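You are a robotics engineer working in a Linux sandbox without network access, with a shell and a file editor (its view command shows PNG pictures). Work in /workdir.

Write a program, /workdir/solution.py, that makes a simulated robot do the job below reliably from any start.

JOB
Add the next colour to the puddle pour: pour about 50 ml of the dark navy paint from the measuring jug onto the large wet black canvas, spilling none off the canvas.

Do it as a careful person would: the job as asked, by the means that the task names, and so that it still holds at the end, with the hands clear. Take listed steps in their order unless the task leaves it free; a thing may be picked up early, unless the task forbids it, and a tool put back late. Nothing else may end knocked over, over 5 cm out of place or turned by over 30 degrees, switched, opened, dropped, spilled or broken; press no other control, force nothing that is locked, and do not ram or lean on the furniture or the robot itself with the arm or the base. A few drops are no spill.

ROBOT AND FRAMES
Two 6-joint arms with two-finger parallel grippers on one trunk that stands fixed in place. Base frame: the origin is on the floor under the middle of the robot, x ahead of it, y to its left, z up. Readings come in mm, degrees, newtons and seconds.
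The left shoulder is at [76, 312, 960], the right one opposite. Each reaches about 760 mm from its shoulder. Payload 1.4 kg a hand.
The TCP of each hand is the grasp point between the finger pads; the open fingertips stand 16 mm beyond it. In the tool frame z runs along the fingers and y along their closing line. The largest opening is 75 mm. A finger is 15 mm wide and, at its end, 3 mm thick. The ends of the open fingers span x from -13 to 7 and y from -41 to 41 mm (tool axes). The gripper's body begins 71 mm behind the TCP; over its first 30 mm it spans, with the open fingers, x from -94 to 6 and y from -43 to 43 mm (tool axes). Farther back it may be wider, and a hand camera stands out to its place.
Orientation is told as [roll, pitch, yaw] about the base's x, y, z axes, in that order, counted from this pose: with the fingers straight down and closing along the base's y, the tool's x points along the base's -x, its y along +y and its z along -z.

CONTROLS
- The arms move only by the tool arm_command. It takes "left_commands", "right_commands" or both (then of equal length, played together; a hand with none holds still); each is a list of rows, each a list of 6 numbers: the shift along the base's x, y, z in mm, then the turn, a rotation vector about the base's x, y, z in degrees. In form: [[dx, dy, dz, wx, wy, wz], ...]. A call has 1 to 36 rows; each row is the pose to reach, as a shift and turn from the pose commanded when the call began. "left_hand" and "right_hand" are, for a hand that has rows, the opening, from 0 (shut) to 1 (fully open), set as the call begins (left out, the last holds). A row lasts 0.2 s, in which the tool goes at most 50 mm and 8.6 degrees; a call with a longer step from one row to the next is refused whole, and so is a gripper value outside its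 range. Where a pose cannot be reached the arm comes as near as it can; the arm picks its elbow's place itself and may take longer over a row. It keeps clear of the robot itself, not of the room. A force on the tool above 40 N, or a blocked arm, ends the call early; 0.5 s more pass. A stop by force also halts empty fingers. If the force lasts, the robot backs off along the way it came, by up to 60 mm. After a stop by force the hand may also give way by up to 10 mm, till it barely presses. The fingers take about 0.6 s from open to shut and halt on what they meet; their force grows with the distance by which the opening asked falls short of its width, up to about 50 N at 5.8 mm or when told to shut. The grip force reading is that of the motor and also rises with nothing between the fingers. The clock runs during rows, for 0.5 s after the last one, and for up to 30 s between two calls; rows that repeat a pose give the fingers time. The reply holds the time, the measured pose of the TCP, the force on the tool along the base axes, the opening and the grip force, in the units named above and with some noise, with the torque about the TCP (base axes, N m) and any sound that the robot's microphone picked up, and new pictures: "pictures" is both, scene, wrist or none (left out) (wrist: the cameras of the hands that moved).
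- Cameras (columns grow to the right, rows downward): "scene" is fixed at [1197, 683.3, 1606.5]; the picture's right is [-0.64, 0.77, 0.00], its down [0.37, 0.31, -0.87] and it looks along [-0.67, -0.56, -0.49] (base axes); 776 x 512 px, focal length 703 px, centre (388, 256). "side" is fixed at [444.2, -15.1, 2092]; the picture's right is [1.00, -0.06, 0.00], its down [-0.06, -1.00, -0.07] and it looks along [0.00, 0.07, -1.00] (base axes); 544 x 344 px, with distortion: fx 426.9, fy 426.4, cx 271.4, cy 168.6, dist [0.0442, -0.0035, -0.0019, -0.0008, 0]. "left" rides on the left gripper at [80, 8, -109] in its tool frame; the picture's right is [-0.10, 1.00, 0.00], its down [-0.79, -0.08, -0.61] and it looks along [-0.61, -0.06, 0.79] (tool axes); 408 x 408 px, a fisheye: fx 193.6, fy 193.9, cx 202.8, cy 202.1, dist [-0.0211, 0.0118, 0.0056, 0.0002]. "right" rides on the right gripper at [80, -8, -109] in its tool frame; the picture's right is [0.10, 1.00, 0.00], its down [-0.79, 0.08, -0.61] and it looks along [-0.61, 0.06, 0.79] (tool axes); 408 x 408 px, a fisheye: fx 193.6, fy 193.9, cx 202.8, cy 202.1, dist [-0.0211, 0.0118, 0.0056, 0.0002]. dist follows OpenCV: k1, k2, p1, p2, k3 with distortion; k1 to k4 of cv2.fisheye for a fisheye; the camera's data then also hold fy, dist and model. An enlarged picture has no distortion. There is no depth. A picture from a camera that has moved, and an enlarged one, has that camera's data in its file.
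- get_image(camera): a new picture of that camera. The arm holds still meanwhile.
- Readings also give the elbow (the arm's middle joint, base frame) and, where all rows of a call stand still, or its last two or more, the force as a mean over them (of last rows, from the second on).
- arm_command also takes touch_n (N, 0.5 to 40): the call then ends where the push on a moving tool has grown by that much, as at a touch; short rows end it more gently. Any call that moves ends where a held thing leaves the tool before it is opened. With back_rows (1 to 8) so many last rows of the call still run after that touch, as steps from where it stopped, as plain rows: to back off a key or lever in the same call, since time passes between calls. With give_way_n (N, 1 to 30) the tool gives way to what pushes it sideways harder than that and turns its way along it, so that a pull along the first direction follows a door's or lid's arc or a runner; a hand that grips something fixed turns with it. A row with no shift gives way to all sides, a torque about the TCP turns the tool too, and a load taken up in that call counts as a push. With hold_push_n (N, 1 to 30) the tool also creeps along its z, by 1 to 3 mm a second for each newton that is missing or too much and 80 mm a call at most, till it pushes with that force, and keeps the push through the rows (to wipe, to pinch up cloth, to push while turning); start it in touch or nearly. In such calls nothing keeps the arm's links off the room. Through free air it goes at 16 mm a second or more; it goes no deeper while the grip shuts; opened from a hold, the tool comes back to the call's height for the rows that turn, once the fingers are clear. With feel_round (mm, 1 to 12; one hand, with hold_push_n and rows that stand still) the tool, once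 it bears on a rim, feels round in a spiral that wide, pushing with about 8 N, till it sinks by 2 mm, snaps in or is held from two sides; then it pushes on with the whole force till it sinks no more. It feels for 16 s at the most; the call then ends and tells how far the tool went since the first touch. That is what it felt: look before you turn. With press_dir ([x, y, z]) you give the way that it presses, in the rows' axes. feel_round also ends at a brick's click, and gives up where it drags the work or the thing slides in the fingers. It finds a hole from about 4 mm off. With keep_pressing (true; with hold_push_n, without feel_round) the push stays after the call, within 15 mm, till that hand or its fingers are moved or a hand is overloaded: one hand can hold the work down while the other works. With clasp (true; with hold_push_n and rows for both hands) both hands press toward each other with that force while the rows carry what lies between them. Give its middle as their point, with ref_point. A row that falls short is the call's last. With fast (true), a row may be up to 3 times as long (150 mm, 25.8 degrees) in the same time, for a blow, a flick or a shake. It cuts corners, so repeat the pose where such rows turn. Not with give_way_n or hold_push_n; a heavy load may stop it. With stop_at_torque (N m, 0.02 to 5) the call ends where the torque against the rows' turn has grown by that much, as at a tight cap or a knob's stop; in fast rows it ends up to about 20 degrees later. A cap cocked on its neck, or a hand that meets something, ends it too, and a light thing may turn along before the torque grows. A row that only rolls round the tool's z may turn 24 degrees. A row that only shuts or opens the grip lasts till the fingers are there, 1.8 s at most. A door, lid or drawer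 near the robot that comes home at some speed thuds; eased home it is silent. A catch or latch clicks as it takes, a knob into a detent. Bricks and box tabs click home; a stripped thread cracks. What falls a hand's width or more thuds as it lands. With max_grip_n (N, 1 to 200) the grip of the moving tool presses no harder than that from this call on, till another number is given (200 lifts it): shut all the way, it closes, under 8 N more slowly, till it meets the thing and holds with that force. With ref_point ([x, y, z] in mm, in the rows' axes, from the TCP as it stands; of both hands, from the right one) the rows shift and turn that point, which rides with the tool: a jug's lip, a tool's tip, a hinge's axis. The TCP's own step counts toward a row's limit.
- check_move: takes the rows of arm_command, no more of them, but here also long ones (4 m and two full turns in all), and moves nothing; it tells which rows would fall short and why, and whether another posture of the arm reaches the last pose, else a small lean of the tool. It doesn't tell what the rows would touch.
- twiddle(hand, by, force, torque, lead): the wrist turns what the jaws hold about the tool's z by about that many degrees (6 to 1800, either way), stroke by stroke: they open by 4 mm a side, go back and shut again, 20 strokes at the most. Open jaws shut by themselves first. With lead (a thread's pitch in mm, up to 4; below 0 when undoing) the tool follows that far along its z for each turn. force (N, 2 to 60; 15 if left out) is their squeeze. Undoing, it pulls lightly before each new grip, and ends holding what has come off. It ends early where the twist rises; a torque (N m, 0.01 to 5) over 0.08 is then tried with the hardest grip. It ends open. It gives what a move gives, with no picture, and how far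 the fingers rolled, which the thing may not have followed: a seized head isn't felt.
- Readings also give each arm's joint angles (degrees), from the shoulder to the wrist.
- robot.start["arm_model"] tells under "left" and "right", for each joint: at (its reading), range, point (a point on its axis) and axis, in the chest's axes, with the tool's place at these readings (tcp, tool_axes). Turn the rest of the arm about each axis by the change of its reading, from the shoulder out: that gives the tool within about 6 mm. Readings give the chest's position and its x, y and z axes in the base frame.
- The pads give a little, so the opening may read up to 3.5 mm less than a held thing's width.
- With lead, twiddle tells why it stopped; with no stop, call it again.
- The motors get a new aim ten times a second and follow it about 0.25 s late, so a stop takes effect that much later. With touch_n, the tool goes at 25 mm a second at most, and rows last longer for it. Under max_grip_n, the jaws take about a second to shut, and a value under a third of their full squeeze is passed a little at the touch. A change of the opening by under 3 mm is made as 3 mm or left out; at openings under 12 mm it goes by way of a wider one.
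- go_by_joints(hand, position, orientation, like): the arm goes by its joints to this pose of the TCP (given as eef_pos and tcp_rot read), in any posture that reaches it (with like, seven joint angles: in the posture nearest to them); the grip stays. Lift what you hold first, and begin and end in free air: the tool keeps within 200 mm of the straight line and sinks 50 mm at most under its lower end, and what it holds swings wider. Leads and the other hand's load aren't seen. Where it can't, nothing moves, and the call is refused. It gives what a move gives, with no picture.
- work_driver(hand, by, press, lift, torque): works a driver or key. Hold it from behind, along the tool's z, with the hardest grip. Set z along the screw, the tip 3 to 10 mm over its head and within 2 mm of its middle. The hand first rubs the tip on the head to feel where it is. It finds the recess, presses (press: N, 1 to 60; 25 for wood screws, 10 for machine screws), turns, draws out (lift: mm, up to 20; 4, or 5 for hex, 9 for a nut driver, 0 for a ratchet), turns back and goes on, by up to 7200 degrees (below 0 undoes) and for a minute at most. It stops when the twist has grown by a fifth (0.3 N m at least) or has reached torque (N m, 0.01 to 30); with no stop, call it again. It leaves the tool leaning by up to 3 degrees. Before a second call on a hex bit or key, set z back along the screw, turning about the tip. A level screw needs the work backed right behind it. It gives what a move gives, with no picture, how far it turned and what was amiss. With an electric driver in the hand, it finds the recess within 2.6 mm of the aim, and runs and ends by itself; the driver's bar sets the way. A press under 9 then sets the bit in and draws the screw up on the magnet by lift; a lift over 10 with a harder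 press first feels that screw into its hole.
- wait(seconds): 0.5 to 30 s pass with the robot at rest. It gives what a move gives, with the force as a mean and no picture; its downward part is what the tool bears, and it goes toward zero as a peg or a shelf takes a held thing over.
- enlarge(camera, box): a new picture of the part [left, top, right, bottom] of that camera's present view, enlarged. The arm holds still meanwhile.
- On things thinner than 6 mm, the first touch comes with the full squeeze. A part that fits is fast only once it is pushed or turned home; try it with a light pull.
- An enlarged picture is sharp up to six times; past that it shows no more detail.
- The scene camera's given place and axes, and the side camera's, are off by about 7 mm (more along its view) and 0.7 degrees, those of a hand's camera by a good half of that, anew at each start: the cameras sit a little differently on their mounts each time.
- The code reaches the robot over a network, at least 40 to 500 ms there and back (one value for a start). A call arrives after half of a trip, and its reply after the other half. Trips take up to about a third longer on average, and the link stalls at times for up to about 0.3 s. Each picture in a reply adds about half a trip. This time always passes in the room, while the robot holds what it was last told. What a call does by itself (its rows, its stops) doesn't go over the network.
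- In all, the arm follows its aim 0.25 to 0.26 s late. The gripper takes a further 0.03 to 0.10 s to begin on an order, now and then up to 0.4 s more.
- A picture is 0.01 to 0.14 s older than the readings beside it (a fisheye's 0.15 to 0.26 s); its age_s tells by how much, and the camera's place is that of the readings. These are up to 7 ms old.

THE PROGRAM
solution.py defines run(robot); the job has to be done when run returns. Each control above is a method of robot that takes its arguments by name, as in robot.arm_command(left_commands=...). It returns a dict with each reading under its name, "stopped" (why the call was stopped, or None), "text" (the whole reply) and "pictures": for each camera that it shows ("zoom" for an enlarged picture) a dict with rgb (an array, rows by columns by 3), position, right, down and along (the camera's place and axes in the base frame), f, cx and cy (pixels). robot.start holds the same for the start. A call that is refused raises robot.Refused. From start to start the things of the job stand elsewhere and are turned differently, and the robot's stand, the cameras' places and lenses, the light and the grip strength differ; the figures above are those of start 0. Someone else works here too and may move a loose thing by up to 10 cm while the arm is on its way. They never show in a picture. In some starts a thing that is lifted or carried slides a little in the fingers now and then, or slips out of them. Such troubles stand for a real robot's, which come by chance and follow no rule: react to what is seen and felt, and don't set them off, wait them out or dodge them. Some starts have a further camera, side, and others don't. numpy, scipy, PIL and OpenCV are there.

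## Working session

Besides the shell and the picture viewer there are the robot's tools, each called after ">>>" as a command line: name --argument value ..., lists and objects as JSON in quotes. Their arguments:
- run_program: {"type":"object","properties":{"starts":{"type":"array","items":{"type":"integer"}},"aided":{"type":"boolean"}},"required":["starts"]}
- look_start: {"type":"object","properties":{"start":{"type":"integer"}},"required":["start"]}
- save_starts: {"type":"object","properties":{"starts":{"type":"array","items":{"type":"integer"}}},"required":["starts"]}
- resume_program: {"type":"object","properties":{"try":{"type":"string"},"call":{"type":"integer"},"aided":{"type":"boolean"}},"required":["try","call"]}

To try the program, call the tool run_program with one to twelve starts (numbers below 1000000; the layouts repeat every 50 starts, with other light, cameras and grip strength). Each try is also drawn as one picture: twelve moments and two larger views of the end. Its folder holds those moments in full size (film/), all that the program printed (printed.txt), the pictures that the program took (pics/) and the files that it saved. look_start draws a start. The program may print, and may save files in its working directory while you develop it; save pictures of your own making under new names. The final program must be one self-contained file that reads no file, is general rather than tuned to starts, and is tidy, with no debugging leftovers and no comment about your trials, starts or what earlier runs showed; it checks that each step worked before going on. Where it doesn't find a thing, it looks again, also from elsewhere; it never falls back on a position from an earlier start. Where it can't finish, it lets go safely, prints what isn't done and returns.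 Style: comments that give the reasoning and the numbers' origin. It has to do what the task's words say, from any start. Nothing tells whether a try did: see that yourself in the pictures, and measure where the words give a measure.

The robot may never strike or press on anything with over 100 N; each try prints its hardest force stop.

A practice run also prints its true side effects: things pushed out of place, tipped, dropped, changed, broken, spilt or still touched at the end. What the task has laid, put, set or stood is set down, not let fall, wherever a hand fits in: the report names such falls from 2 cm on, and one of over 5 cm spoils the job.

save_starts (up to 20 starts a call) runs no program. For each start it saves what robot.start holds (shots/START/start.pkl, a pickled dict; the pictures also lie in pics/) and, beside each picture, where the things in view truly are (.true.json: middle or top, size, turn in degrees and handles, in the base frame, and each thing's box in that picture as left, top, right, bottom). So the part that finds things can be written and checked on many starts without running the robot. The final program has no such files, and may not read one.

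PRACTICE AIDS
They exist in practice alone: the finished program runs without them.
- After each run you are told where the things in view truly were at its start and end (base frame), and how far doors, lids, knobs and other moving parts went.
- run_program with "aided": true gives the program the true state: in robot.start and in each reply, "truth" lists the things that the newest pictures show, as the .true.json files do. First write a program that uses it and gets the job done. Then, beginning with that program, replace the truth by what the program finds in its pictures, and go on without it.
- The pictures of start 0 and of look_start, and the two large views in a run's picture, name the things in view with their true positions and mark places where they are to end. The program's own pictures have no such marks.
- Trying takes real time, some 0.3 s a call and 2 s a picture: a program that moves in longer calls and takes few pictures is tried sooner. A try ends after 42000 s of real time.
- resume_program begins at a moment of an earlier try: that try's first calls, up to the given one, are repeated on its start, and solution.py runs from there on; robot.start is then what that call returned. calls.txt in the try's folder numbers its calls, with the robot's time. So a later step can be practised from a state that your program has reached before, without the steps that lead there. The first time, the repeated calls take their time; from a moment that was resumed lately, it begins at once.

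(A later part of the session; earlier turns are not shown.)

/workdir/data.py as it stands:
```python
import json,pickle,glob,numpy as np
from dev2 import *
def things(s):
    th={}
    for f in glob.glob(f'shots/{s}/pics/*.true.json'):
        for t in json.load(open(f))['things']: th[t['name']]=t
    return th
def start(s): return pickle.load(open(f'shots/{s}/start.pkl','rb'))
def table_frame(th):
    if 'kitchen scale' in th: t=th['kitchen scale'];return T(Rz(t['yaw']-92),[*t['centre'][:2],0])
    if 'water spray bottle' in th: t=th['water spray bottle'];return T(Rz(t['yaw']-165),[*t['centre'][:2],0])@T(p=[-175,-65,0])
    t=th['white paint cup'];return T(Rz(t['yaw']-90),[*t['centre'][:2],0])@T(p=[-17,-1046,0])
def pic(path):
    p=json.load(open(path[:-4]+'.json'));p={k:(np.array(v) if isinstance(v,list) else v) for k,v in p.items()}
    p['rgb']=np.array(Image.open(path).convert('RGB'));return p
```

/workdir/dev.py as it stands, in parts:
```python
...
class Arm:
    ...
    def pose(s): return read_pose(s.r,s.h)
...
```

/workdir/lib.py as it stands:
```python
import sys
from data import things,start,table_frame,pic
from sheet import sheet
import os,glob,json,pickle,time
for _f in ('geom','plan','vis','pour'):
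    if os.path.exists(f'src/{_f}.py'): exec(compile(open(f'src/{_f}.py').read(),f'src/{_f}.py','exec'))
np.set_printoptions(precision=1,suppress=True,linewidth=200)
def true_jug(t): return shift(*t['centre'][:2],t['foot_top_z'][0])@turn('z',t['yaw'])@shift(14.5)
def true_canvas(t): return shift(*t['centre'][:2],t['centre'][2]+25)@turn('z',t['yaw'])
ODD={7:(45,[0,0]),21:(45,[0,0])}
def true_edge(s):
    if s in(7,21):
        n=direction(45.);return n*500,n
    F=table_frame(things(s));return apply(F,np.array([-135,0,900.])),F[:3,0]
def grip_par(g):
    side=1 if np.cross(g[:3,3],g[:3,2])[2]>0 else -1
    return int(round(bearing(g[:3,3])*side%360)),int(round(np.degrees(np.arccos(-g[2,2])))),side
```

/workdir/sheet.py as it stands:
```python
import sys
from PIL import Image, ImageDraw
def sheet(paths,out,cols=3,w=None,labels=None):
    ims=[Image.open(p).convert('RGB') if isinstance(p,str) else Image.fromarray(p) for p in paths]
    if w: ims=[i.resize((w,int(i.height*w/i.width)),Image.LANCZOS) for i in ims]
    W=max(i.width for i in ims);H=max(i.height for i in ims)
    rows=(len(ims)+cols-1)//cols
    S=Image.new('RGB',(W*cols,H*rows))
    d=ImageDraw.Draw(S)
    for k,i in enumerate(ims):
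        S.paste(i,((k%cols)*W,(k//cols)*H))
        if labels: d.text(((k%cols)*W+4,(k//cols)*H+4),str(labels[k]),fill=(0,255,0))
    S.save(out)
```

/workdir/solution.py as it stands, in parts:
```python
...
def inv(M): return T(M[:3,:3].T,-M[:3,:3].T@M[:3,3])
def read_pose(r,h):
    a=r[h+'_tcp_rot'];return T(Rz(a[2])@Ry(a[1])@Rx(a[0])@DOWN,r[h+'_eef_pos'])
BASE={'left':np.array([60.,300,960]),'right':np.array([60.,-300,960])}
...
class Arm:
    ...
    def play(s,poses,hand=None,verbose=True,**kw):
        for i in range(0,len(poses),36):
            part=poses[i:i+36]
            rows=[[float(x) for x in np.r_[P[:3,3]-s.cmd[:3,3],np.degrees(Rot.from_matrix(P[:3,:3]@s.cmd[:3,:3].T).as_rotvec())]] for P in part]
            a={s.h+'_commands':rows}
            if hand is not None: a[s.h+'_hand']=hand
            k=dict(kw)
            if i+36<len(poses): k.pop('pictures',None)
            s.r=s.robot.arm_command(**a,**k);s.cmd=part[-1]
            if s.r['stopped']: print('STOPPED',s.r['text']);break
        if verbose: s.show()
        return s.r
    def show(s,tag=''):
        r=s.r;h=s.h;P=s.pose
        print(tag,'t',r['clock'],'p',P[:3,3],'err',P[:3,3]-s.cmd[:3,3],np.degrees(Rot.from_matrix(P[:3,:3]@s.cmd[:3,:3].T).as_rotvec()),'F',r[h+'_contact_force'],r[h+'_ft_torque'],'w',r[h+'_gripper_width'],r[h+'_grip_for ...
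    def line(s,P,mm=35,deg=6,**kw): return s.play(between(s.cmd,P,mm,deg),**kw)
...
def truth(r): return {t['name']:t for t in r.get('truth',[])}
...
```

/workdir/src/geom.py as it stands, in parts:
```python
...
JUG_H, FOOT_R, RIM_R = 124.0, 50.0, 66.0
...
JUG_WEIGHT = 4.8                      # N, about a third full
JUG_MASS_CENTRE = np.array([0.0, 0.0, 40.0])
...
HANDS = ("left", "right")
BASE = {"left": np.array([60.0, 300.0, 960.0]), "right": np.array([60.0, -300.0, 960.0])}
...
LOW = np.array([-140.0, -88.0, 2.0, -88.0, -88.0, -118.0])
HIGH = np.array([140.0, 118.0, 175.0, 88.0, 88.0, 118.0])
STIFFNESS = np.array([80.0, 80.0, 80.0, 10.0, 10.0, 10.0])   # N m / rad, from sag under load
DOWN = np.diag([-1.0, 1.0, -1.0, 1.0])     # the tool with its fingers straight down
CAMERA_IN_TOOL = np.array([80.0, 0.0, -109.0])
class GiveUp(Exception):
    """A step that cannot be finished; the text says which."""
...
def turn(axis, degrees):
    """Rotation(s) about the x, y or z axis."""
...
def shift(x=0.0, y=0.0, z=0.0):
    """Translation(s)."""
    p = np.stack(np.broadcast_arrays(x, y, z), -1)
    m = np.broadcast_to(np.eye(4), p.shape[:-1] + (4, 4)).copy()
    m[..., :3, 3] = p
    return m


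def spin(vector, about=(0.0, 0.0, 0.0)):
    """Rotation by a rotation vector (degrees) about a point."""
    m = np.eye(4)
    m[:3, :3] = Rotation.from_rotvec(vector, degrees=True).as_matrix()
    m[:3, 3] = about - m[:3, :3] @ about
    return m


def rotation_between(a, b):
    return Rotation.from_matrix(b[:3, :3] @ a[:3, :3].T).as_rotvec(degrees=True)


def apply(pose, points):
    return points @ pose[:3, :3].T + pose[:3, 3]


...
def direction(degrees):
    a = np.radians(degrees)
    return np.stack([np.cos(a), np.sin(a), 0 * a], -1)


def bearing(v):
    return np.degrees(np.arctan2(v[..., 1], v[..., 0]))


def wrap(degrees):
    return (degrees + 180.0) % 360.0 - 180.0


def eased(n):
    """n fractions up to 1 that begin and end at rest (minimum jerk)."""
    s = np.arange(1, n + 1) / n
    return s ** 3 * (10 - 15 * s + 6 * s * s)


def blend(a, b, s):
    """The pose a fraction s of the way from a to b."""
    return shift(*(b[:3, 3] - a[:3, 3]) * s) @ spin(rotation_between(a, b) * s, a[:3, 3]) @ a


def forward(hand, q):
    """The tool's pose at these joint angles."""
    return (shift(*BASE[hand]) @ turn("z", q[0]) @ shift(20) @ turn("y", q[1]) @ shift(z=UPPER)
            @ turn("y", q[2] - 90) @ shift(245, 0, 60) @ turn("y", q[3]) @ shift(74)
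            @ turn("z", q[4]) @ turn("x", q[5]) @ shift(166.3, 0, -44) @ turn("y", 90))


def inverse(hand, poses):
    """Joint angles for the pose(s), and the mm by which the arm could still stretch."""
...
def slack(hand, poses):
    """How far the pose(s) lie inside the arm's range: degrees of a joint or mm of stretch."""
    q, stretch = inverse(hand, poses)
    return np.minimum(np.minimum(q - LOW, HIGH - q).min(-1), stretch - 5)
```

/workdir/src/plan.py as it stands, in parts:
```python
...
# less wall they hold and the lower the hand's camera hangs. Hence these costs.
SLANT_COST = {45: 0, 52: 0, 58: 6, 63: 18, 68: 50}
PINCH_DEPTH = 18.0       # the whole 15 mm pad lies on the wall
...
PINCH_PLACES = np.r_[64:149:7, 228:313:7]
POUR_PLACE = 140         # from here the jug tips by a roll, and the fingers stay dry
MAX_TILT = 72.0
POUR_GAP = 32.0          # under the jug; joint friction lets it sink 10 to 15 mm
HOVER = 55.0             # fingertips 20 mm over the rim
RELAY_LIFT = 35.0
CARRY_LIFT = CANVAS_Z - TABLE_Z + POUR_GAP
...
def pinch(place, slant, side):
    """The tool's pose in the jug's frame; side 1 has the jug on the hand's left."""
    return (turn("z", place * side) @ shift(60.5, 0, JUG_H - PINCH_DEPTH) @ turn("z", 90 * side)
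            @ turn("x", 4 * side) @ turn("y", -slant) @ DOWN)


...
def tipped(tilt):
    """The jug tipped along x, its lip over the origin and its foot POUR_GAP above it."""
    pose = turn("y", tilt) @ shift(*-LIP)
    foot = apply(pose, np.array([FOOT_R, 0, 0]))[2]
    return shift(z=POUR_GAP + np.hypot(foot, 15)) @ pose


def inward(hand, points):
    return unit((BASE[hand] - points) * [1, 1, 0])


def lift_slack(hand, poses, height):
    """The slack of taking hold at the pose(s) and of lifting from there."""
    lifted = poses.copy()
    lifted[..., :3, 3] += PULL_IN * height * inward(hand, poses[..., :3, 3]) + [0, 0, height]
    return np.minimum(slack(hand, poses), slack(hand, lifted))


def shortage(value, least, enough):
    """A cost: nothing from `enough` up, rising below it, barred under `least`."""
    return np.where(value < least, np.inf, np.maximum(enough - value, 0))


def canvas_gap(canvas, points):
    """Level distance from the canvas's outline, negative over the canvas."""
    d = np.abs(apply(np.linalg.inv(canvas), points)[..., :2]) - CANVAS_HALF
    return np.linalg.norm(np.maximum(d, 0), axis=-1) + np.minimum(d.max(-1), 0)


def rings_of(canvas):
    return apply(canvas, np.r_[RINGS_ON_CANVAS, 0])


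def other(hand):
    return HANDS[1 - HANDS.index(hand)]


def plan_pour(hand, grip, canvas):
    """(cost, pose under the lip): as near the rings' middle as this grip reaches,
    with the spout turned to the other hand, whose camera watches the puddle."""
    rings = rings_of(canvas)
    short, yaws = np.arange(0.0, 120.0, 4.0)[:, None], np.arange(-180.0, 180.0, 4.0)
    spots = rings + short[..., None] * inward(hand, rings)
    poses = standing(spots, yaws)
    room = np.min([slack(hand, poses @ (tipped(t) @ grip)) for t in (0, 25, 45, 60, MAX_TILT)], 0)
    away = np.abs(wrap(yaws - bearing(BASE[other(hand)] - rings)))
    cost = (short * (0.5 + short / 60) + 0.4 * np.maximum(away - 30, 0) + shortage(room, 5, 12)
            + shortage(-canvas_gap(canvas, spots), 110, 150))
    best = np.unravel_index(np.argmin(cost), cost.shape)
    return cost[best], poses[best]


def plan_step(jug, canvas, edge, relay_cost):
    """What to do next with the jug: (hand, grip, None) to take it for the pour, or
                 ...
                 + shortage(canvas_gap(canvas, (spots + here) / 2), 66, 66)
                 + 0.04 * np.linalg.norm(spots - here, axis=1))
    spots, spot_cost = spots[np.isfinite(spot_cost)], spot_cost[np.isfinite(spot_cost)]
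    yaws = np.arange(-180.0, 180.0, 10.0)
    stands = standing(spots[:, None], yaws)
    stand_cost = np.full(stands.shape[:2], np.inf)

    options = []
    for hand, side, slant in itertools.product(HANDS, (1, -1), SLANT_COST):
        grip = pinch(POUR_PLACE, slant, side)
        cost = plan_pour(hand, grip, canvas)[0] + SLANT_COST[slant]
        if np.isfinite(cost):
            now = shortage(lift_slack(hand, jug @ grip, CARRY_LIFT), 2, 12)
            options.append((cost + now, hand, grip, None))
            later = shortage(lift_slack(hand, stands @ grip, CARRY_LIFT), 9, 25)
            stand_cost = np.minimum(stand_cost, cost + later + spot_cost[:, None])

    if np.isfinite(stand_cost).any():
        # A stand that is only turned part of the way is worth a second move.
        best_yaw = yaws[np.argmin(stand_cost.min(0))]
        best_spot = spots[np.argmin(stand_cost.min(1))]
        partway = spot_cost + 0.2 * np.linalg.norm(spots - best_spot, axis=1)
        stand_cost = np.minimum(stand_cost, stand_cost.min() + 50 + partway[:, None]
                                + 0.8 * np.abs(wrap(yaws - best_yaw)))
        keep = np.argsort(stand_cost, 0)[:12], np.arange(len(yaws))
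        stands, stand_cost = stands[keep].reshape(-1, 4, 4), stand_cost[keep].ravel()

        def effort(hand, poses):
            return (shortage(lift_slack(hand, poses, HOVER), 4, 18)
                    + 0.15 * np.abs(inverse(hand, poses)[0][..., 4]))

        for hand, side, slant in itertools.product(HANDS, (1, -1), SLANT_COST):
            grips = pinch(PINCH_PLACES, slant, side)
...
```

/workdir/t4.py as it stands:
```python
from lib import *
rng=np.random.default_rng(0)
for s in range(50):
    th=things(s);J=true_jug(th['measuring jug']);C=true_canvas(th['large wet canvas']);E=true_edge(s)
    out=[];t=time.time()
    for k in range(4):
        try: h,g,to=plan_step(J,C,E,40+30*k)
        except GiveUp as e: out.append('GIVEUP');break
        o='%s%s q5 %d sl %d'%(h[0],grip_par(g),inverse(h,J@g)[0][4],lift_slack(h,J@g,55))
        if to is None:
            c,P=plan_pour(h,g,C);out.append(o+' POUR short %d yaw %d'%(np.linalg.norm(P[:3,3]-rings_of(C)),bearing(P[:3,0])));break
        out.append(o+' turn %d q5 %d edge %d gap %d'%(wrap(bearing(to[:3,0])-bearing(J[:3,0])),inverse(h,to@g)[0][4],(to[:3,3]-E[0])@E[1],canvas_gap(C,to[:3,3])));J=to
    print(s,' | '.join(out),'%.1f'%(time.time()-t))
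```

```bash
cd /workdir && python - <<'E'
s=open('src/plan.py').read()
s=s.replace("POUR_PLACE = 140 ","POUR_PLACE = 134 ").replace("MAX_TILT = 72.0","MAX_TILT = 70.0")
s=s.replace("""    room = np.min([slack(hand, poses @ (tipped(t) @ grip)) for t in (0, 25, 45, 60, MAX_TILT)], 0)
""","""    room = np.min([slack(hand, poses @ (tipped(t) @ grip)) for t in (50, 60, MAX_TILT)], 0)
    # Upright, the jug reaches up to 90 mm less far.
    nearer = shift(*90 * inward(hand, rings)) @ poses
    room = np.minimum(room, slack(hand, nearer @ (tipped(0) @ grip)))
""")
s=s.replace("0.4 * np.maximum(away - 30, 0) + shortage(room, 5, 12)","0.4 * shortage(-away, -80, -30) + shortage(room, 5, 12)")
s=s.replace("shortage(lift_slack(hand, stands @ grip, CARRY_LIFT), 9, 25)","effort(hand, stands @ grip, CARRY_LIFT, 9)")
s=s.replace("""        def effort(hand, poses):
            return (shortage(lift_slack(hand, poses, HOVER), 4, 18)
                    + 0.15 * np.abs(inverse(hand, poses)[0][..., 4]))

""","")
s=s.replace("def canvas_gap","""def effort(hand, poses, lift=HOVER, least=4):
    \"\"\"The cost of taking hold at the pose(s): near full stretch, or with the wrist bent aside.\"\"\"
    return (shortage(lift_slack(hand, poses, lift), least, least + 14)
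            + 0.2 * np.abs(inverse(hand, poses)[0][..., 4]))


def canvas_gap""")
s=s.replace("{45: 0, 52: 0, 58: 6, 63: 18, 68: 50}","{45: 0, 52: 0, 58: 6, 63: 28, 68: 70}")
open('src/plan.py','w').write(s)
E
python t4.py
```

```text
0 r(249, 45, 1) q5 -22 sl 41 turn 78 q5 36 edge 157 gap 113 | l(134, 58, 1) q5 -2 sl 38 POUR short 7 yaw 144 0.7
1 r(134, 63, 1) q5 -28 sl 54 POUR short 12 yaw 132 0.4
2 r(134, 52, 1) q5 -13 sl 57 POUR short 0 yaw 128 0.5
3 r(148, 52, -1) q5 47 sl 11 turn -91 q5 -34 edge 163 gap 125 | l(134, 63, -1) q5 41 sl 30 POUR short 59 yaw -104 0.5
4 r(113, 45, -1) q5 9 sl 21 turn -44 q5 -34 edge 153 gap 121 | l(134, 52, -1) q5 0 sl 31 POUR short 0 yaw -104 0.7
5 l(249, 68, -1) q5 48 sl 12 turn -97 q5 -59 edge 90 gap 107 | l(134, 58, -1) q5 54 sl 23 POUR short 16 yaw -92 0.7
6 r(85, 45, 1) q5 28 sl 22 turn -26 q5 -1 edge 95 gap 130 | l(134, 63, -1) q5 1 sl 33 POUR short 23 yaw -108 0.6
7 l(312, 45, -1) q5 -3 sl 22 turn 38 q5 27 edge 182 gap 206 | l(134, 52, 1) q5 -37 sl 37 POUR short 0 yaw 172 0.9
8 r(312, 45, 1) q5 26 sl 33 turn -82 q5 -40 edge 93 gap 110 | r(106, 45, -1) q5 38 sl 23 turn -70 q5 -18 edge 93 gap 110 | l(134, 63, -1) q5 15 sl 22 POUR short 44 yaw -104 0.8
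9 r(235, 52, 1) q5 -46 sl 24 turn 97 q5 38 edge 116 gap 136 | r(134, 63, 1) q5 -60 sl 26 POUR short 23 yaw 136 0.7
10 r(120, 45, -1) q5 40 sl 20 turn -89 q5 -35 edge 99 gap 112 | l(134, 58, -1) q5 5 sl 30 POUR short 0 yaw -144 0.7
11 r(127, 45, -1) q5 16 sl 44 turn -52 q5 -36 edge 97 gap 142 | l(134, 52, -1) q5 11 sl 33 POUR short 0 yaw -140 0.9
12 r(134, 45, -1) q5 27 sl 32 turn -75 q5 -36 edge 89 gap 106 | l(134, 58, -1) q5 18 sl 21 POUR short 0 yaw -132 0.6
13 l(134, 58, -1) q5 15 sl 13 POUR short 0 yaw -164 0.4
14 r(228, 45, 1) q5 -40 sl 19 turn 85 q5 21 edge 99 gap 194 | l(134, 58, 1) q5 -7 sl 35 POUR short 0 yaw 152 0.8
15 r(148, 58, -1) q5 35 sl 26 turn -80 q5 -50 edge 99 gap 103 | l(134, 58, -1) q5 26 sl 30 POUR short 0 yaw -152 0.7
16 r(120, 45, -1) q5 0 sl 45 turn -35 q5 -38 edge 167 gap 107 | l(134, 52, -1) q5 4 sl 37 POUR short 0 yaw -168 1.0
17 r(134, 52, 1) q5 -39 sl 18 turn 94 q5 37 edge 185 gap 107 | l(134, 58, -1) q5 0 sl 33 POUR short 0 yaw -104 0.7
18 r(78, 45, -1) q5 31 sl 34 turn -87 q5 -36 edge 135 gap 200 | r(134, 58, 1) q5 5 sl 53 POUR short 24 yaw 116 0.8
19 l(242, 68, -1) q5 53 sl 33 turn -92 q5 -54 edge 91 gap 110 | l(134, 58, -1) q5 53 sl 25 POUR short 12 yaw -100 0.7
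20 r(106, 45, -1) q5 3 sl 18 turn -17 q5 -22 edge 103 gap 147 | l(134, 58, -1) q5 8 sl 29 POUR short 11 yaw -96 0.7
21 l(312, 52, -1) q5 -5 sl 29 turn 46 q5 37 edge 232 gap 206 | l(134, 52, 1) q5 -33 sl 32 POUR short 0 yaw -168 0.9
22 r(127, 45, -1) q5 6 sl 47 turn -55 q5 -36 edge 92 gap 109 | l(134, 58, -1) q5 8 sl 9 POUR short 7 yaw -100 0.6
23 r(141, 52, -1) q5 23 sl 27 turn -47 q5 -36 edge 99 gap 128 | l(134, 58, -1) q5 30 sl 29 POUR short 0 yaw -128 0.9
24 r(134, 52, -1) q5 33 sl 19 turn -60 q5 -28 edge 83 gap 104 | l(134, 63, -1) q5 32 sl 15 POUR short 0 yaw -128 0.7
25 r(113, 52, -1) q5 10 sl 22 turn -25 q5 -26 edge 165 gap 158 | l(134, 52, -1) q5 11 sl 33 POUR short 0 yaw -104 1.0
26 r(305, 58, -1) q5 -44 sl 15 turn 120 q5 55 edge 150 gap 111 | r(106, 45, 1) q5 -39 sl 18 turn 70 q5 15 edge 150 gap 111 | l(134, 63, -1) q5 1 sl 30 POUR short 16 yaw -104 1.0
27 r(134, 63, 1) q5 25 sl 61 POUR short 35 yaw 140 0.4
28 r(106, 45, 1) q5 -38 sl 22 turn 82 q5 17 edge 92 gap 120 | l(134, 52, -1) q5 4 sl 32 POUR short 0 yaw -108 0.6
29 r(312, 52, -1) q5 -29 sl 46 turn 96 q5 49 edge 96 gap 113 | r(134, 45, 1) q5 -13 sl 46 turn 70 q5 37 edge 96 gap 101 | l(134, 63, -1) q5 9 sl 30 POUR short 44 yaw -108 0.8
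30 r(141, 52, 1) q5 -41 sl 23 turn 97 q5 38 edge 177 gap 132 | l(134, 52, -1) q5 -3 sl 33 POUR short 0 yaw -160 1.0
31 r(127, 45, -1) q5 8 sl 47 turn -57 q5 -37 edge 160 gap 211 | l(134, 63, -1) q5 7 sl 30 POUR short 12 yaw -108 0.8
32 r(228, 52, 1) q5 1 sl 38 turn 64 q5 49 edge 105 gap 146 | r(134, 58, 1) q5 -44 sl 35 POUR short 7 yaw 76 0.6
33 r(256, 45, 1) q5 -31 sl 22 turn 87 q5 28 edge 88 gap 195 | l(134, 58, 1) q5 -26 sl 32 POUR short 0 yaw 152 1.0
34 r(85, 45, -1) q5 4 sl 46 turn 14 q5 -1 edge 93 gap 126 | l(134, 52, -1) q5 14 sl 33 POUR short 0 yaw -124 0.9
35 r(249, 45, 1) q5 -32 sl 24 turn 92 q5 33 edge 182 gap 141 | l(134, 63, 1) q5 -14 sl 31 POUR short 11 yaw 140 1.0
36 r(134, 52, 1) q5 -37 sl 42 POUR short 0 yaw 136 0.5
37 r(71, 45, 1) q5 39 sl 20 turn -58 q5 -2 edge 95 gap 317 | l(134, 63, -1) q5 15 sl 28 POUR short 39 yaw -100 1.0
38 r(85, 45, 1) q5 12 sl 40 turn -61 q5 -36 edge 142 gap 128 | r(134, 63, 1) q5 0 sl 69 POUR short 35 yaw 144 0.6
39 r(120, 45, 1) q5 -2 sl 48 turn 30 q5 22 edge 94 gap 107 | l(134, 63, -1) q5 -3 sl 33 POUR short 20 yaw -108 0.6
40 r(249, 45, 1) q5 -14 sl 43 turn 73 q5 37 edge 152 gap 177 | l(134, 58, 1) q5 -1 sl 34 POUR short 7 yaw 140 0.9
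41 r(134, 58, 1) q5 0 sl 58 POUR short 11 yaw 136 0.3
42 r(305, 58, -1) q5 -49 sl 15 turn 133 q5 57 edge 95 gap 113 | l(134, 63, -1) q5 -49 sl 38 POUR short 52 yaw -100 0.7
43 r(120, 45, 1) q5 -7 sl 44 turn 43 q5 23 edge 93 gap 188 | l(134, 58, -1) q5 -1 sl 31 POUR short 8 yaw -92 0.9
44 r(134, 45, -1) q5 38 sl 22 turn -88 q5 -36 edge 104 gap 112 | l(134, 63, -1) q5 19 sl 34 POUR short 32 yaw -108 0.6
45 r(134, 52, -1) q5 47 sl 16 turn -84 q5 -35 edge 67 gap 87 | l(134, 63, -1) q5 23 sl 18 POUR short 0 yaw -128 0.5
46 r(134, 45, 1) q5 0 sl 44 turn 50 q5 28 edge 156 gap 133 | l(134, 52, -1) q5 -3 sl 32 POUR short 0 yaw -128 1.1
47 r(148, 52, 1) q5 -44 sl 28 turn 107 q5 37 edge 90 gap 117 | l(134, 58, -1) q5 -13 sl 29 POUR short 0 yaw -136 0.8
48 r(312, 52, 1) q5 10 sl 33 turn -64 q5 -49 edge 103 gap 135 | r(127, 45, -1) q5 18 sl 43 turn -60 q5 -32 edge 91 gap 98 | l(134, 63, -1) q5 15 sl 21 POUR short 0 yaw -112 0.9
49 r(312, 52, -1) q5 -25 sl 18 turn 91 q5 49 edge 90 gap 116 | r(99, 45, 1) q5 -39 sl 18 turn 60 q5 7 edge 90 gap 116 | l(134, 58, -1) q5 0 sl 31 POUR short 16 yaw -96 0.9
```

```bash
cd /workdir && python - <<'E'
s=open('src/plan.py').read()
s=s.replace("""    for hand, side, slant in itertools.product(HANDS, (1, -1), SLANT_COST):
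        grip = pinch(POUR_PLACE, slant, side)
""","""    for hand, slant in itertools.product(HANDS, SLANT_COST):
        # With the jug between the two hands, the pouring hand never hides the puddle.
        grip = pinch(POUR_PLACE, slant, 1 if hand == "right" else -1)
""")
s=s.replace("shortage(-away, -80, -30)","shortage(-away, -100, -30)").replace("stand_cost.min() + 50","stand_cost.min() + 70")
open('src/plan.py','w').write(s)
E
python t4.py | awk -F'|' 'NF!=2' ; cat > t6.py <<'E'
from lib import *
import collections
rng=np.random.default_rng(0);cnt=collections.Counter()
for it in range(200):
    s=it%50
    th=things(s);J=true_jug(th['measuring jug'])@turn('z',rng.uniform(0,360));C=true_canvas(th['large wet canvas']);E=true_edge(s)
    for k in range(5):
        try: h,g,to=plan_step(J,C,E,40+30*k)
        except GiveUp as e: print(s,'giveup',k,bearing(J[:3,0]));k=9;break
        if to is None: break
        J=shift(*rng.normal(0,6,2))@to@turn('z',rng.normal(0,6))
    cnt[k]+=1
    if k>2: print(s,k)
print(cnt)
E
python t6.py
```

```text
1 r(134, 63, 1) q5 -28 sl 54 POUR short 12 yaw 132 0.2
2 r(134, 52, 1) q5 -13 sl 57 POUR short 0 yaw 128 0.2
8 r(312, 45, 1) q5 26 sl 33 turn -82 q5 -40 edge 93 gap 110 | r(106, 45, -1) q5 38 sl 23 turn -70 q5 -18 edge 93 gap 110 | l(134, 63, -1) q5 15 sl 22 POUR short 44 yaw -104 0.5
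13 l(134, 58, -1) q5 15 sl 13 POUR short 0 yaw -164 0.3
14 r(312, 52, 1) q5 29 sl 47 turn -75 q5 -47 edge 99 gap 148 | r(106, 45, -1) q5 37 sl 21 turn -70 q5 -18 edge 99 gap 148 | l(134, 52, -1) q5 13 sl 37 POUR short 0 yaw -152 0.6
26 r(305, 58, -1) q5 -44 sl 15 turn 120 q5 55 edge 150 gap 111 | r(106, 45, 1) q5 -39 sl 18 turn 70 q5 15 edge 150 gap 111 | l(134, 63, -1) q5 1 sl 30 POUR short 16 yaw -104 0.6
27 r(134, 63, 1) q5 25 sl 61 POUR short 35 yaw 140 0.2
29 r(312, 52, -1) q5 -29 sl 46 turn 96 q5 49 edge 96 gap 113 | r(134, 45, 1) q5 -13 sl 46 turn 70 q5 37 edge 96 gap 101 | l(134, 63, -1) q5 9 sl 30 POUR short 44 yaw -108 0.6
33 r(312, 52, 1) q5 15 sl 33 turn -53 q5 -47 edge 112 gap 123 | r(106, 45, -1) q5 36 sl 19 turn -60 q5 -11 edge 112 gap 123 | l(134, 52, -1) q5 21 sl 32 POUR short 0 yaw -152 0.7
36 r(134, 52, 1) q5 -37 sl 42 POUR short 0 yaw 136 0.3
41 r(134, 58, 1) q5 0 sl 58 POUR short 11 yaw 136 0.2
48 r(312, 52, 1) q5 10 sl 33 turn -64 q5 -49 edge 103 gap 135 | r(127, 45, -1) q5 18 sl 43 turn -60 q5 -32 edge 91 gap 98 | l(134, 63, -1) q5 15 sl 21 POUR short 0 yaw -112 0.5
49 r(312, 52, -1) q5 -25 sl 18 turn 91 q5 49 edge 90 gap 116 | r(99, 45, 1) q5 -39 sl 18 turn 60 q5 7 edge 90 gap 116 | l(134, 58, -1) q5 0 sl 31 POUR short 16 yaw -96 0.5
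Counter({1: 146, 2: 28, 0: 26})
```

```bash
cd /workdir && df -h . | tail -1 && cat > src/arm.py <<'E'
# -------------------------------------------------------------------- moving
def within_reach(hand, poses):
    """The poses, each drawn in towards the shoulder as far as it must be."""
    poses = np.array(poses)
    tries = np.repeat(poses[:, None], 200, 1)
    tries[..., :3, 3] += np.arange(200.0)[:, None] * inward(hand, poses[:, None, :3, 3])
    room = np.minimum(slack(hand, tries), 4)
    if room.max(1).min() < -2:
        raise GiveUp(f"the {hand} arm cannot follow its way")
    return tries[np.arange(len(poses)), room.argmax(1)]


def viewpoint(hand, heading, out, height, pitch):
    """The tool's pose that has its camera this far out from the shoulder and this high."""
    return (shift(*BASE[hand][:2], height) @ turn("z", heading) @ shift(out)
            @ turn("y", pitch - 90) @ DOWN @ shift(*-CAMERA_IN_TOOL))


class Arm:
    """One arm, driven by absolute poses. Its joints are soft, so each pose is sent
    raised by as much as the load will pull it down."""

    def __init__(self, robot, hand):
        self.robot, self.hand = robot, hand
        self.read(robot.start)
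        self.sent = self.aim = self.pose
        self.grip = None          # the tool's pose in the jug's frame while it holds it
        self.load = 0.0

    def read(self, reply):
        roll, pitch, yaw = reply[self.hand + "_tcp_rot"]
        self.pose = (shift(*reply[self.hand + "_eef_pos"]) @ turn("z", yaw) @ turn("y", pitch)
                     @ turn("x", roll) @ DOWN)
        self.width = reply[self.hand + "_gripper_width"]
        self.clock = reply["clock"]

    def raised(self, pose, load):
        q = inverse(self.hand, pose)[0]
        if load:
            centre = apply(np.linalg.inv(self.grip), JUG_MASS_CENTRE)
            heights = [apply(forward(self.hand, q + d), centre)[2] for d in np.eye(7, 6) * 0.01]
            lever = (np.array(heights[:6]) - heights[6]) / np.radians(0.01) / 1000
            q = q + np.degrees(load * lever / STIFFNESS)
        # A pose beyond the arm's range would make the robot drop its command.
        q[2] = max(q[2], 28.0)
        return forward(self.hand, np.clip(q, LOW + 1.5, HIGH - 1.5))

    def follow(self, poses, opening=None, load=None, **options):
        """Go through the poses, one a row, taking the load up or off on the way."""
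        poses = within_reach(self.hand, poses)
        loads = self.load + ((self.load if load is None else load) - self.load) * eased(len(poses))
        ahead = [self.raised(p, w) for p, w in zip(poses, loads)]
        self.aim, self.load = poses[-1], loads[-1]
        if opening is not None:
            options[self.hand + "_hand"] = opening
        stops = 0
        while ahead:
            rows, last = [], self.sent
            while ahead and len(rows) < 36:
                # A row may span 50 mm and 8.6 degrees; longer steps are divided.
                parts = max(np.linalg.norm(ahead[0][:3, 3] - last[:3, 3]) / 45,
                            np.linalg.norm(rotation_between(last, ahead[0])) / 8)
                last = ahead.pop(0) if parts <= 1 else blend(last, ahead[0], 1 / np.ceil(parts))
                rows.append(last)
            options[self.hand + "_commands"] = [
                np.r_[p[:3, 3] - self.sent[:3, 3], rotation_between(self.sent, p)].tolist() for p in rows]
            reply = self.robot.arm_command(**options)
            self.read(reply)
            self.sent = rows[-1]
            if reply["stopped"] or "out of reach" in reply["text"]:
                # The robot now counts from where the tool is.
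                self.sent = self.pose
                stops += 1
                if stops > 1:
                    self.aim = self.pose
                    raise GiveUp(f"the {self.hand} arm was stopped on its way")
                # Joint friction can pass for a force, so the rest is tried once more.
                reached = np.argmin([np.linalg.norm(p[:3, 3] - self.pose[:3, 3])
                                     + 5 * np.linalg.norm(rotation_between(p, self.pose)) for p in rows])
                ahead = [blend(self.pose, rows[reached], s) for s in eased(4)] + rows[reached:] + ahead
        return reply

    def line(self, pose, mm=25.0, degrees=4.0, **options):
        """Straight to the pose, at a mean of so many mm or degrees a row."""
        rows = max(np.linalg.norm(pose[:3, 3] - self.aim[:3, 3]) / mm,
                   np.linalg.norm(rotation_between(self.aim, pose)) / degrees, 3)
        return self.follow([blend(self.aim, pose, s) for s in eased(int(min(rows, 36)))], **options)

    def swing(self, pose, **options):
        """To the pose by turning each joint evenly, for long ways through free air."""
        a = inverse(self.hand, self.aim)[0]
        b = inverse(self.hand, within_reach(self.hand, [pose])[0])[0]
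        rows = int(max(np.abs(b - a).max() / 5, 4))
        return self.follow([forward(self.hand, a + (b - a) * s) for s in eased(rows)], **options)

    def lift(self, base, start, end, rows, **options):
        """Straight up or down between two heights over a pose."""
        return self.follow(shift(z=start + (end - start) * eased(rows)) @ base, **options)

    def hold(self, rows, **options):
        return self.follow([self.aim] * rows, **options)

    def unfold(self):
        """From the start, where the hand may hang below the table's edge: first straight
        up, with the fingers leaning outward, as the wrist needs it at that height."""
        p = self.pose[:3, 3]
        high = shift(p[0], p[1], max(p[2] + 40, 1090.0))
        self.line(high @ turn("z", bearing(p - BASE[self.hand])) @ turn("y", -35) @ DOWN, opening=1.0)
        self.park()

    def park(self):
        """High over its own shoulder, clear of the table and of the other arm."""
        self.swing(viewpoint(self.hand, 10 if self.hand == "left" else -10, 110, 1230, 35), opening=1.0)


E
cat > src/devlog.py <<'E'
# ---- development only
import pickle as _pk, time as _tm, sys as _sys
np.set_printoptions(precision=1, suppress=True, linewidth=200)
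class Spy:
    def __init__(s, robot):
        s._r = robot; s.start = robot.start; s.Refused = robot.Refused; s.log = []; s.tag = ''; s.truth = {}
        s._f = open('log.pkl', 'wb'); s._note('start', {}, robot.start, 0)
    def _note(s, name, kw, r, dt):
        r = dict(r); r.pop('arm_model', None)
        for t in r.get('truth', []): s.truth[t['name']] = t
        r['pictures'] = {k: dict(p, rgb=cv2.imencode('.png', p['rgb'], [cv2.IMWRITE_PNG_COMPRESSION, 1])[1].tobytes()) for k, p in r.get('pictures', {}).items()}
        st = []; f = _sys._getframe(2)
        while f and f.f_code.co_name != 'run': st.append(f.f_code.co_name); f = f.f_back
        arms = {h: dict(aim=a.aim, load=a.load, grip=a.grip, pose=a.pose) for h, a in getattr(s, 'arms', {}).items()}
        _pk.dump(dict(name=name, kw=kw, r=r, dt=dt, tag=s.tag, stack=st, arms=arms), s._f); s._f.flush()
    def note(s, **kw):
        _pk.dump(dict(name='note', **kw), s._f); s._f.flush()
    def __getattr__(s, name):
        if name == 'arms': raise AttributeError
        def call(**kw):
            t = _tm.time(); r = getattr(s._r, name)(**kw); s._note(name, kw, r, _tm.time() - t); return r
        return call
_Arm_init = Arm.__init__
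def _init(self, robot, hand):
    _Arm_init(self, robot, hand)
    if not hasattr(robot, 'arms'): robot.arms = {}
    robot.arms[hand] = self
Arm.__init__ = _init
_run = run
def run(robot):
    _run(Spy(robot))
E
cat > src/vis.py <<'E'
# ------------------------------------------------------------------- pictures
def project(picture, points):
    """Pixel positions of points in the base frame."""
    d = np.asarray(points, float) - picture["position"]
    x, y, z = d @ picture["right"], d @ picture["down"], d @ picture["along"]
    k = picture.get("dist")
    if picture.get("model") == "fisheye":
        r = np.hypot(x, y) + 1e-9
        a = np.arctan2(r, z)
        a2 = a * a
        s = a * (1 + a2 * (k[0] + a2 * (k[1] + a2 * (k[2] + a2 * k[3])))) / r
        x, y = x * s, y * s
    else:
        z = np.maximum(z, 1.0)
        x, y = x / z, y / z
        if k is not None:
            r2 = np.minimum(x * x + y * y, 2.0)
            s = 1 + r2 * (k[0] + r2 * (k[1] + r2 * k[4]))
            x, y = (x * s + 2 * k[2] * x * y + k[3] * (r2 + 2 * x * x),
                    y * s + k[2] * (r2 + 2 * y * y) + 2 * k[3] * x * y)
    return np.stack([picture["cx"] + picture["f"] * x,
                     picture["cy"] + picture.get("fy", picture["f"]) * y], -1)


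def box_around(picture, points):
    """The part of the picture that holds the points, for enlarge."""
    size = np.array(picture["rgb"].shape[1::-1])
    uv = project(picture, points).reshape(-1, 2)
    low = np.clip(uv.min(0), 0, size - 24)
    return [int(v) for v in np.r_[low, np.clip(uv.max(0), low + 24, size)]]


def circle(centre, radius, n=24):
    return centre + radius * direction(np.arange(n) * 360 / n)


E
cat > e9.py <<'E'
def run(robot):
    arms={h:Arm(robot,h) for h in HANDS}
    def J(): t=robot.truth['measuring jug'];return shift(*t['centre'][:2],900)@turn('z',t['yaw'])@shift(14.5)
    def C(): t=robot.truth['large wet canvas'];return shift(*t['centre'][:2],950)@turn('z',t['yaw'])
    def jugbox(p,c,m): return box_around(p,[circle(c,FOOT_R+m),circle(c+[0,0,JUG_H],95+m)])
    def shot(a,r,tag,m=15):
        robot.tag=tag;robot.enlarge(camera=a.hand,box=jugbox(r['pictures'][a.hand],J()[:3,3],m));robot.tag=''
    robot.tag='scenezoom';robot.enlarge(camera='scene',box=jugbox(robot.start['pictures']['scene'],J()[:3,3],30));robot.tag=''
    for a in arms.values(): a.unfold()
    robot.tag='parked';robot.get_image(camera='scene')
    if 'side' in robot.start['pictures']: robot.get_image(camera='side')
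    def look(a):
        d=J()[:3,3]-BASE[a.hand];robot.tag='A'
        shot(a,a.swing(viewpoint(a.hand,bearing(d),max(60,np.hypot(*d[:2])-260),1175,45),opening=1.0,pictures='wrist'),'A')
    def take(a,g):
        P=J()@g;robot.tag='B'
        shot(a,a.swing(shift(z=115)@P,opening=1.0,pictures='wrist'),'B',0)
        P=J()@g;robot.tag='C'
        a.line(shift(z=HOVER)@P,mm=12,opening=.45,pictures='wrist');robot.tag='down'
        P=J()@g
        a.lift(P,HOVER,-4,7);robot.tag='shut'
        a.hold(5,opening=0.0,pictures='wrist');a.grip=g;return P
    def put(a,P,h):
        robot.tag='put'
        a.lift(P,h,-4,10);a.hold(6,load=-2.5)
        a.hold(2,opening=(a.width+4)/75,load=-1);a.hold(2,opening=.45,load=0);a.grip=None
        a.lift(P,-4,90,7)
    def carry(a,A,B,g,n): a.follow([blend(A,B,s)@g for s in eased(n)])
    a=min(arms.values(),key=lambda a:np.linalg.norm(J()[:3,3]-BASE[a.hand]))
    look(a)
    if 'kitchen scale' in robot.truth:
        t=robot.truth['kitchen scale'];F=shift(*t['centre'][:2],900)@turn('z',t['yaw']-92)
    else:
        t=robot.truth['white paint cup'];F=shift(*t['centre'][:2],900)@turn('z',t['yaw']-90)@shift(-17,-1046)
    edge=(apply(F,np.array([-135,0,0.])),F[:3,0])
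    for k in range(4):
        h,g,to=plan_step(J(),C(),edge,40+30*k)
        if h!=a.hand: a.park();a=arms[h];look(a)
        J0=J();P=take(a,g);J0=P@np.linalg.inv(g);robot.tag='lift'
        if to is None: break
        a.lift(P,-4,RELAY_LIFT,10,load=JUG_WEIGHT,pictures='wrist');robot.tag='carry'
        carry(a,shift(z=RELAY_LIFT)@J0,shift(z=RELAY_LIFT)@to,g,25)
        put(a,to@g,RELAY_LIFT);look(a)
        print('relay err',J()[:3,3]-to[:3,3],wrap(bearing(J()[:3,0])-bearing(to[:3,0])))
    a.lift(P,-4,CARRY_LIFT+6,14,load=JUG_WEIGHT,pictures='wrist');robot.tag='carry'
    spot=plan_pour(h,g,C())[1]
    first=within_reach(h,[spot@tipped(0)@g])[0]@np.linalg.inv(g);home=a.aim@np.linalg.inv(g)
    carry(a,home,first,g,30)
    w=arms[other(h)];R=rings_of(C());d=R-BASE[w.hand];D=np.hypot(*d[:2]);robot.tag='watch'
    p=w.swing(viewpoint(w.hand,bearing(d),170,1260,np.degrees(np.arctan2(310,D-170))+10),pictures='wrist')['pictures'][w.hand]
    robot.enlarge(camera=w.hand,box=box_around(p,[circle(R,170),circle(R+[0,0,180],120)]))
    robot.tag='tilt';a.follow([spot@tipped(36*s)@g for s in eased(24)],pictures='both')
    robot.enlarge(camera=w.hand,box=box_around(p,[circle(R,170),circle(R+[0,0,180],120)]))
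    robot.enlarge(camera=w.hand,box=box_around(p,circle(R,150)))
    robot.tag='back';a.follow([spot@tipped(36-36*s)@g for s in eased(24)])
    w.park();robot.tag='carry';carry(a,first,home,g,30);put(a,P,CARRY_LIFT+6);a.park()
    print('end err',J()[:3,3]-J0[:3,3])
E
cat > mk.sh <<'E'
#!/bin/bash
cat "$@" | grep -v -E '^from (kin|dev|vis) import' > solution.py
python -m py_compile solution.py
E
./mk.sh src/geom.py src/plan.py src/arm.py src/vis.py e9.py src/devlog.py
cat > fake.py <<'E'
# kinematic dry run of solution.py with a stand-in robot
import sys,os,numpy as np,data
src=open('solution.py').read();os.makedirs('/tmp/fk',exist_ok=True)
ns={};exec(compile(src,'solution.py','exec'),ns);globals().update({k:v for k,v in ns.items() if k[:2]!='__'})
class Fake:
    class Refused(Exception): pass
    def __init__(s,n):
        s.start=data.start(n);s.th=data.things(n)
        s.th.setdefault('kitchen scale',dict(name='kitchen scale',centre=[800,100,909],yaw=137)) if n in(7,21) else 0
        s.start['truth']=list(s.th.values());s.P={h:data.read_pose(s.start,h) for h in HANDS};s.w={h:75 for h in HANDS};s.t=0;s.rel=None;s.low=1e9
    def reply(s):
        r=dict(stopped=None,text='',clock=s.t,truth=list(s.th.values()),pictures=s.start['pictures'])
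        for h in HANDS:
            r[h+'_eef_pos']=s.P[h][:3,3];r[h+'_tcp_rot']=Rotation.from_matrix((s.P[h]@DOWN)[:3,:3]).as_euler('xyz',degrees=True);r[h+'_gripper_width']=s.w[h]
        return r
    def arm_command(s,**kw):
        for h in HANDS:
            if h+'_commands' in kw:
                rows=np.array(kw[h+'_commands']);P0=s.P[h];s.t+=.2*len(rows)+.7;last=P0
                for r in rows:
                    P=shift(*r[:3])@spin(r[3:],P0[:3,3])@P0
                    assert np.linalg.norm(P[:3,3]-last[:3,3])<50 and np.linalg.norm(rotation_between(P,last))<8.6
                    assert slack(h,P)>-2,(slack(h,P),inverse(h,P));last=P
                s.P[h]=P;t=s.th['measuring jug']
                if kw.get(h+'_hand')==0: s.rel=np.linalg.inv(P)@shift(*t['centre'])@turn('z',t['yaw']);s.w[h]=7
                elif s.w[h]==7:
                    M=P@s.rel;t['centre']=list(M[:3,3]);t['yaw']=bearing(M[:3,0])
                    if h+'_hand' in kw: s.w[h]=75*kw[h+'_hand']
        return s.reply()
    def enlarge(s,**kw): return s.reply()
    get_image=wait=enlarge
F=[Fake(int(n)) for n in sys.argv[1:]];os.chdir('/tmp/fk')
for f in F: run(f);print('time',f.t)
E
python fake.py 0 3 7 8 15 18 21 24 27 32 42 45 2>&1 | grep -v err
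```

```text
/dev/vda        252G  1.8G   80G   3% /
time 108.8
time 104.2
time 105.4
time 128.8
time 103.39999999999999
time 93.00000000000001
time 105.2
time 101.79999999999998
time 62.400000000000006
time 97.80000000000001
time 106.6
time 103.6
```

```bash
cd /workdir
tail -5 solution.py
```

```text
    robot.arms[hand] = self
Arm.__init__ = _init
_run = run
def run(robot):
    _run(Spy(robot))
```

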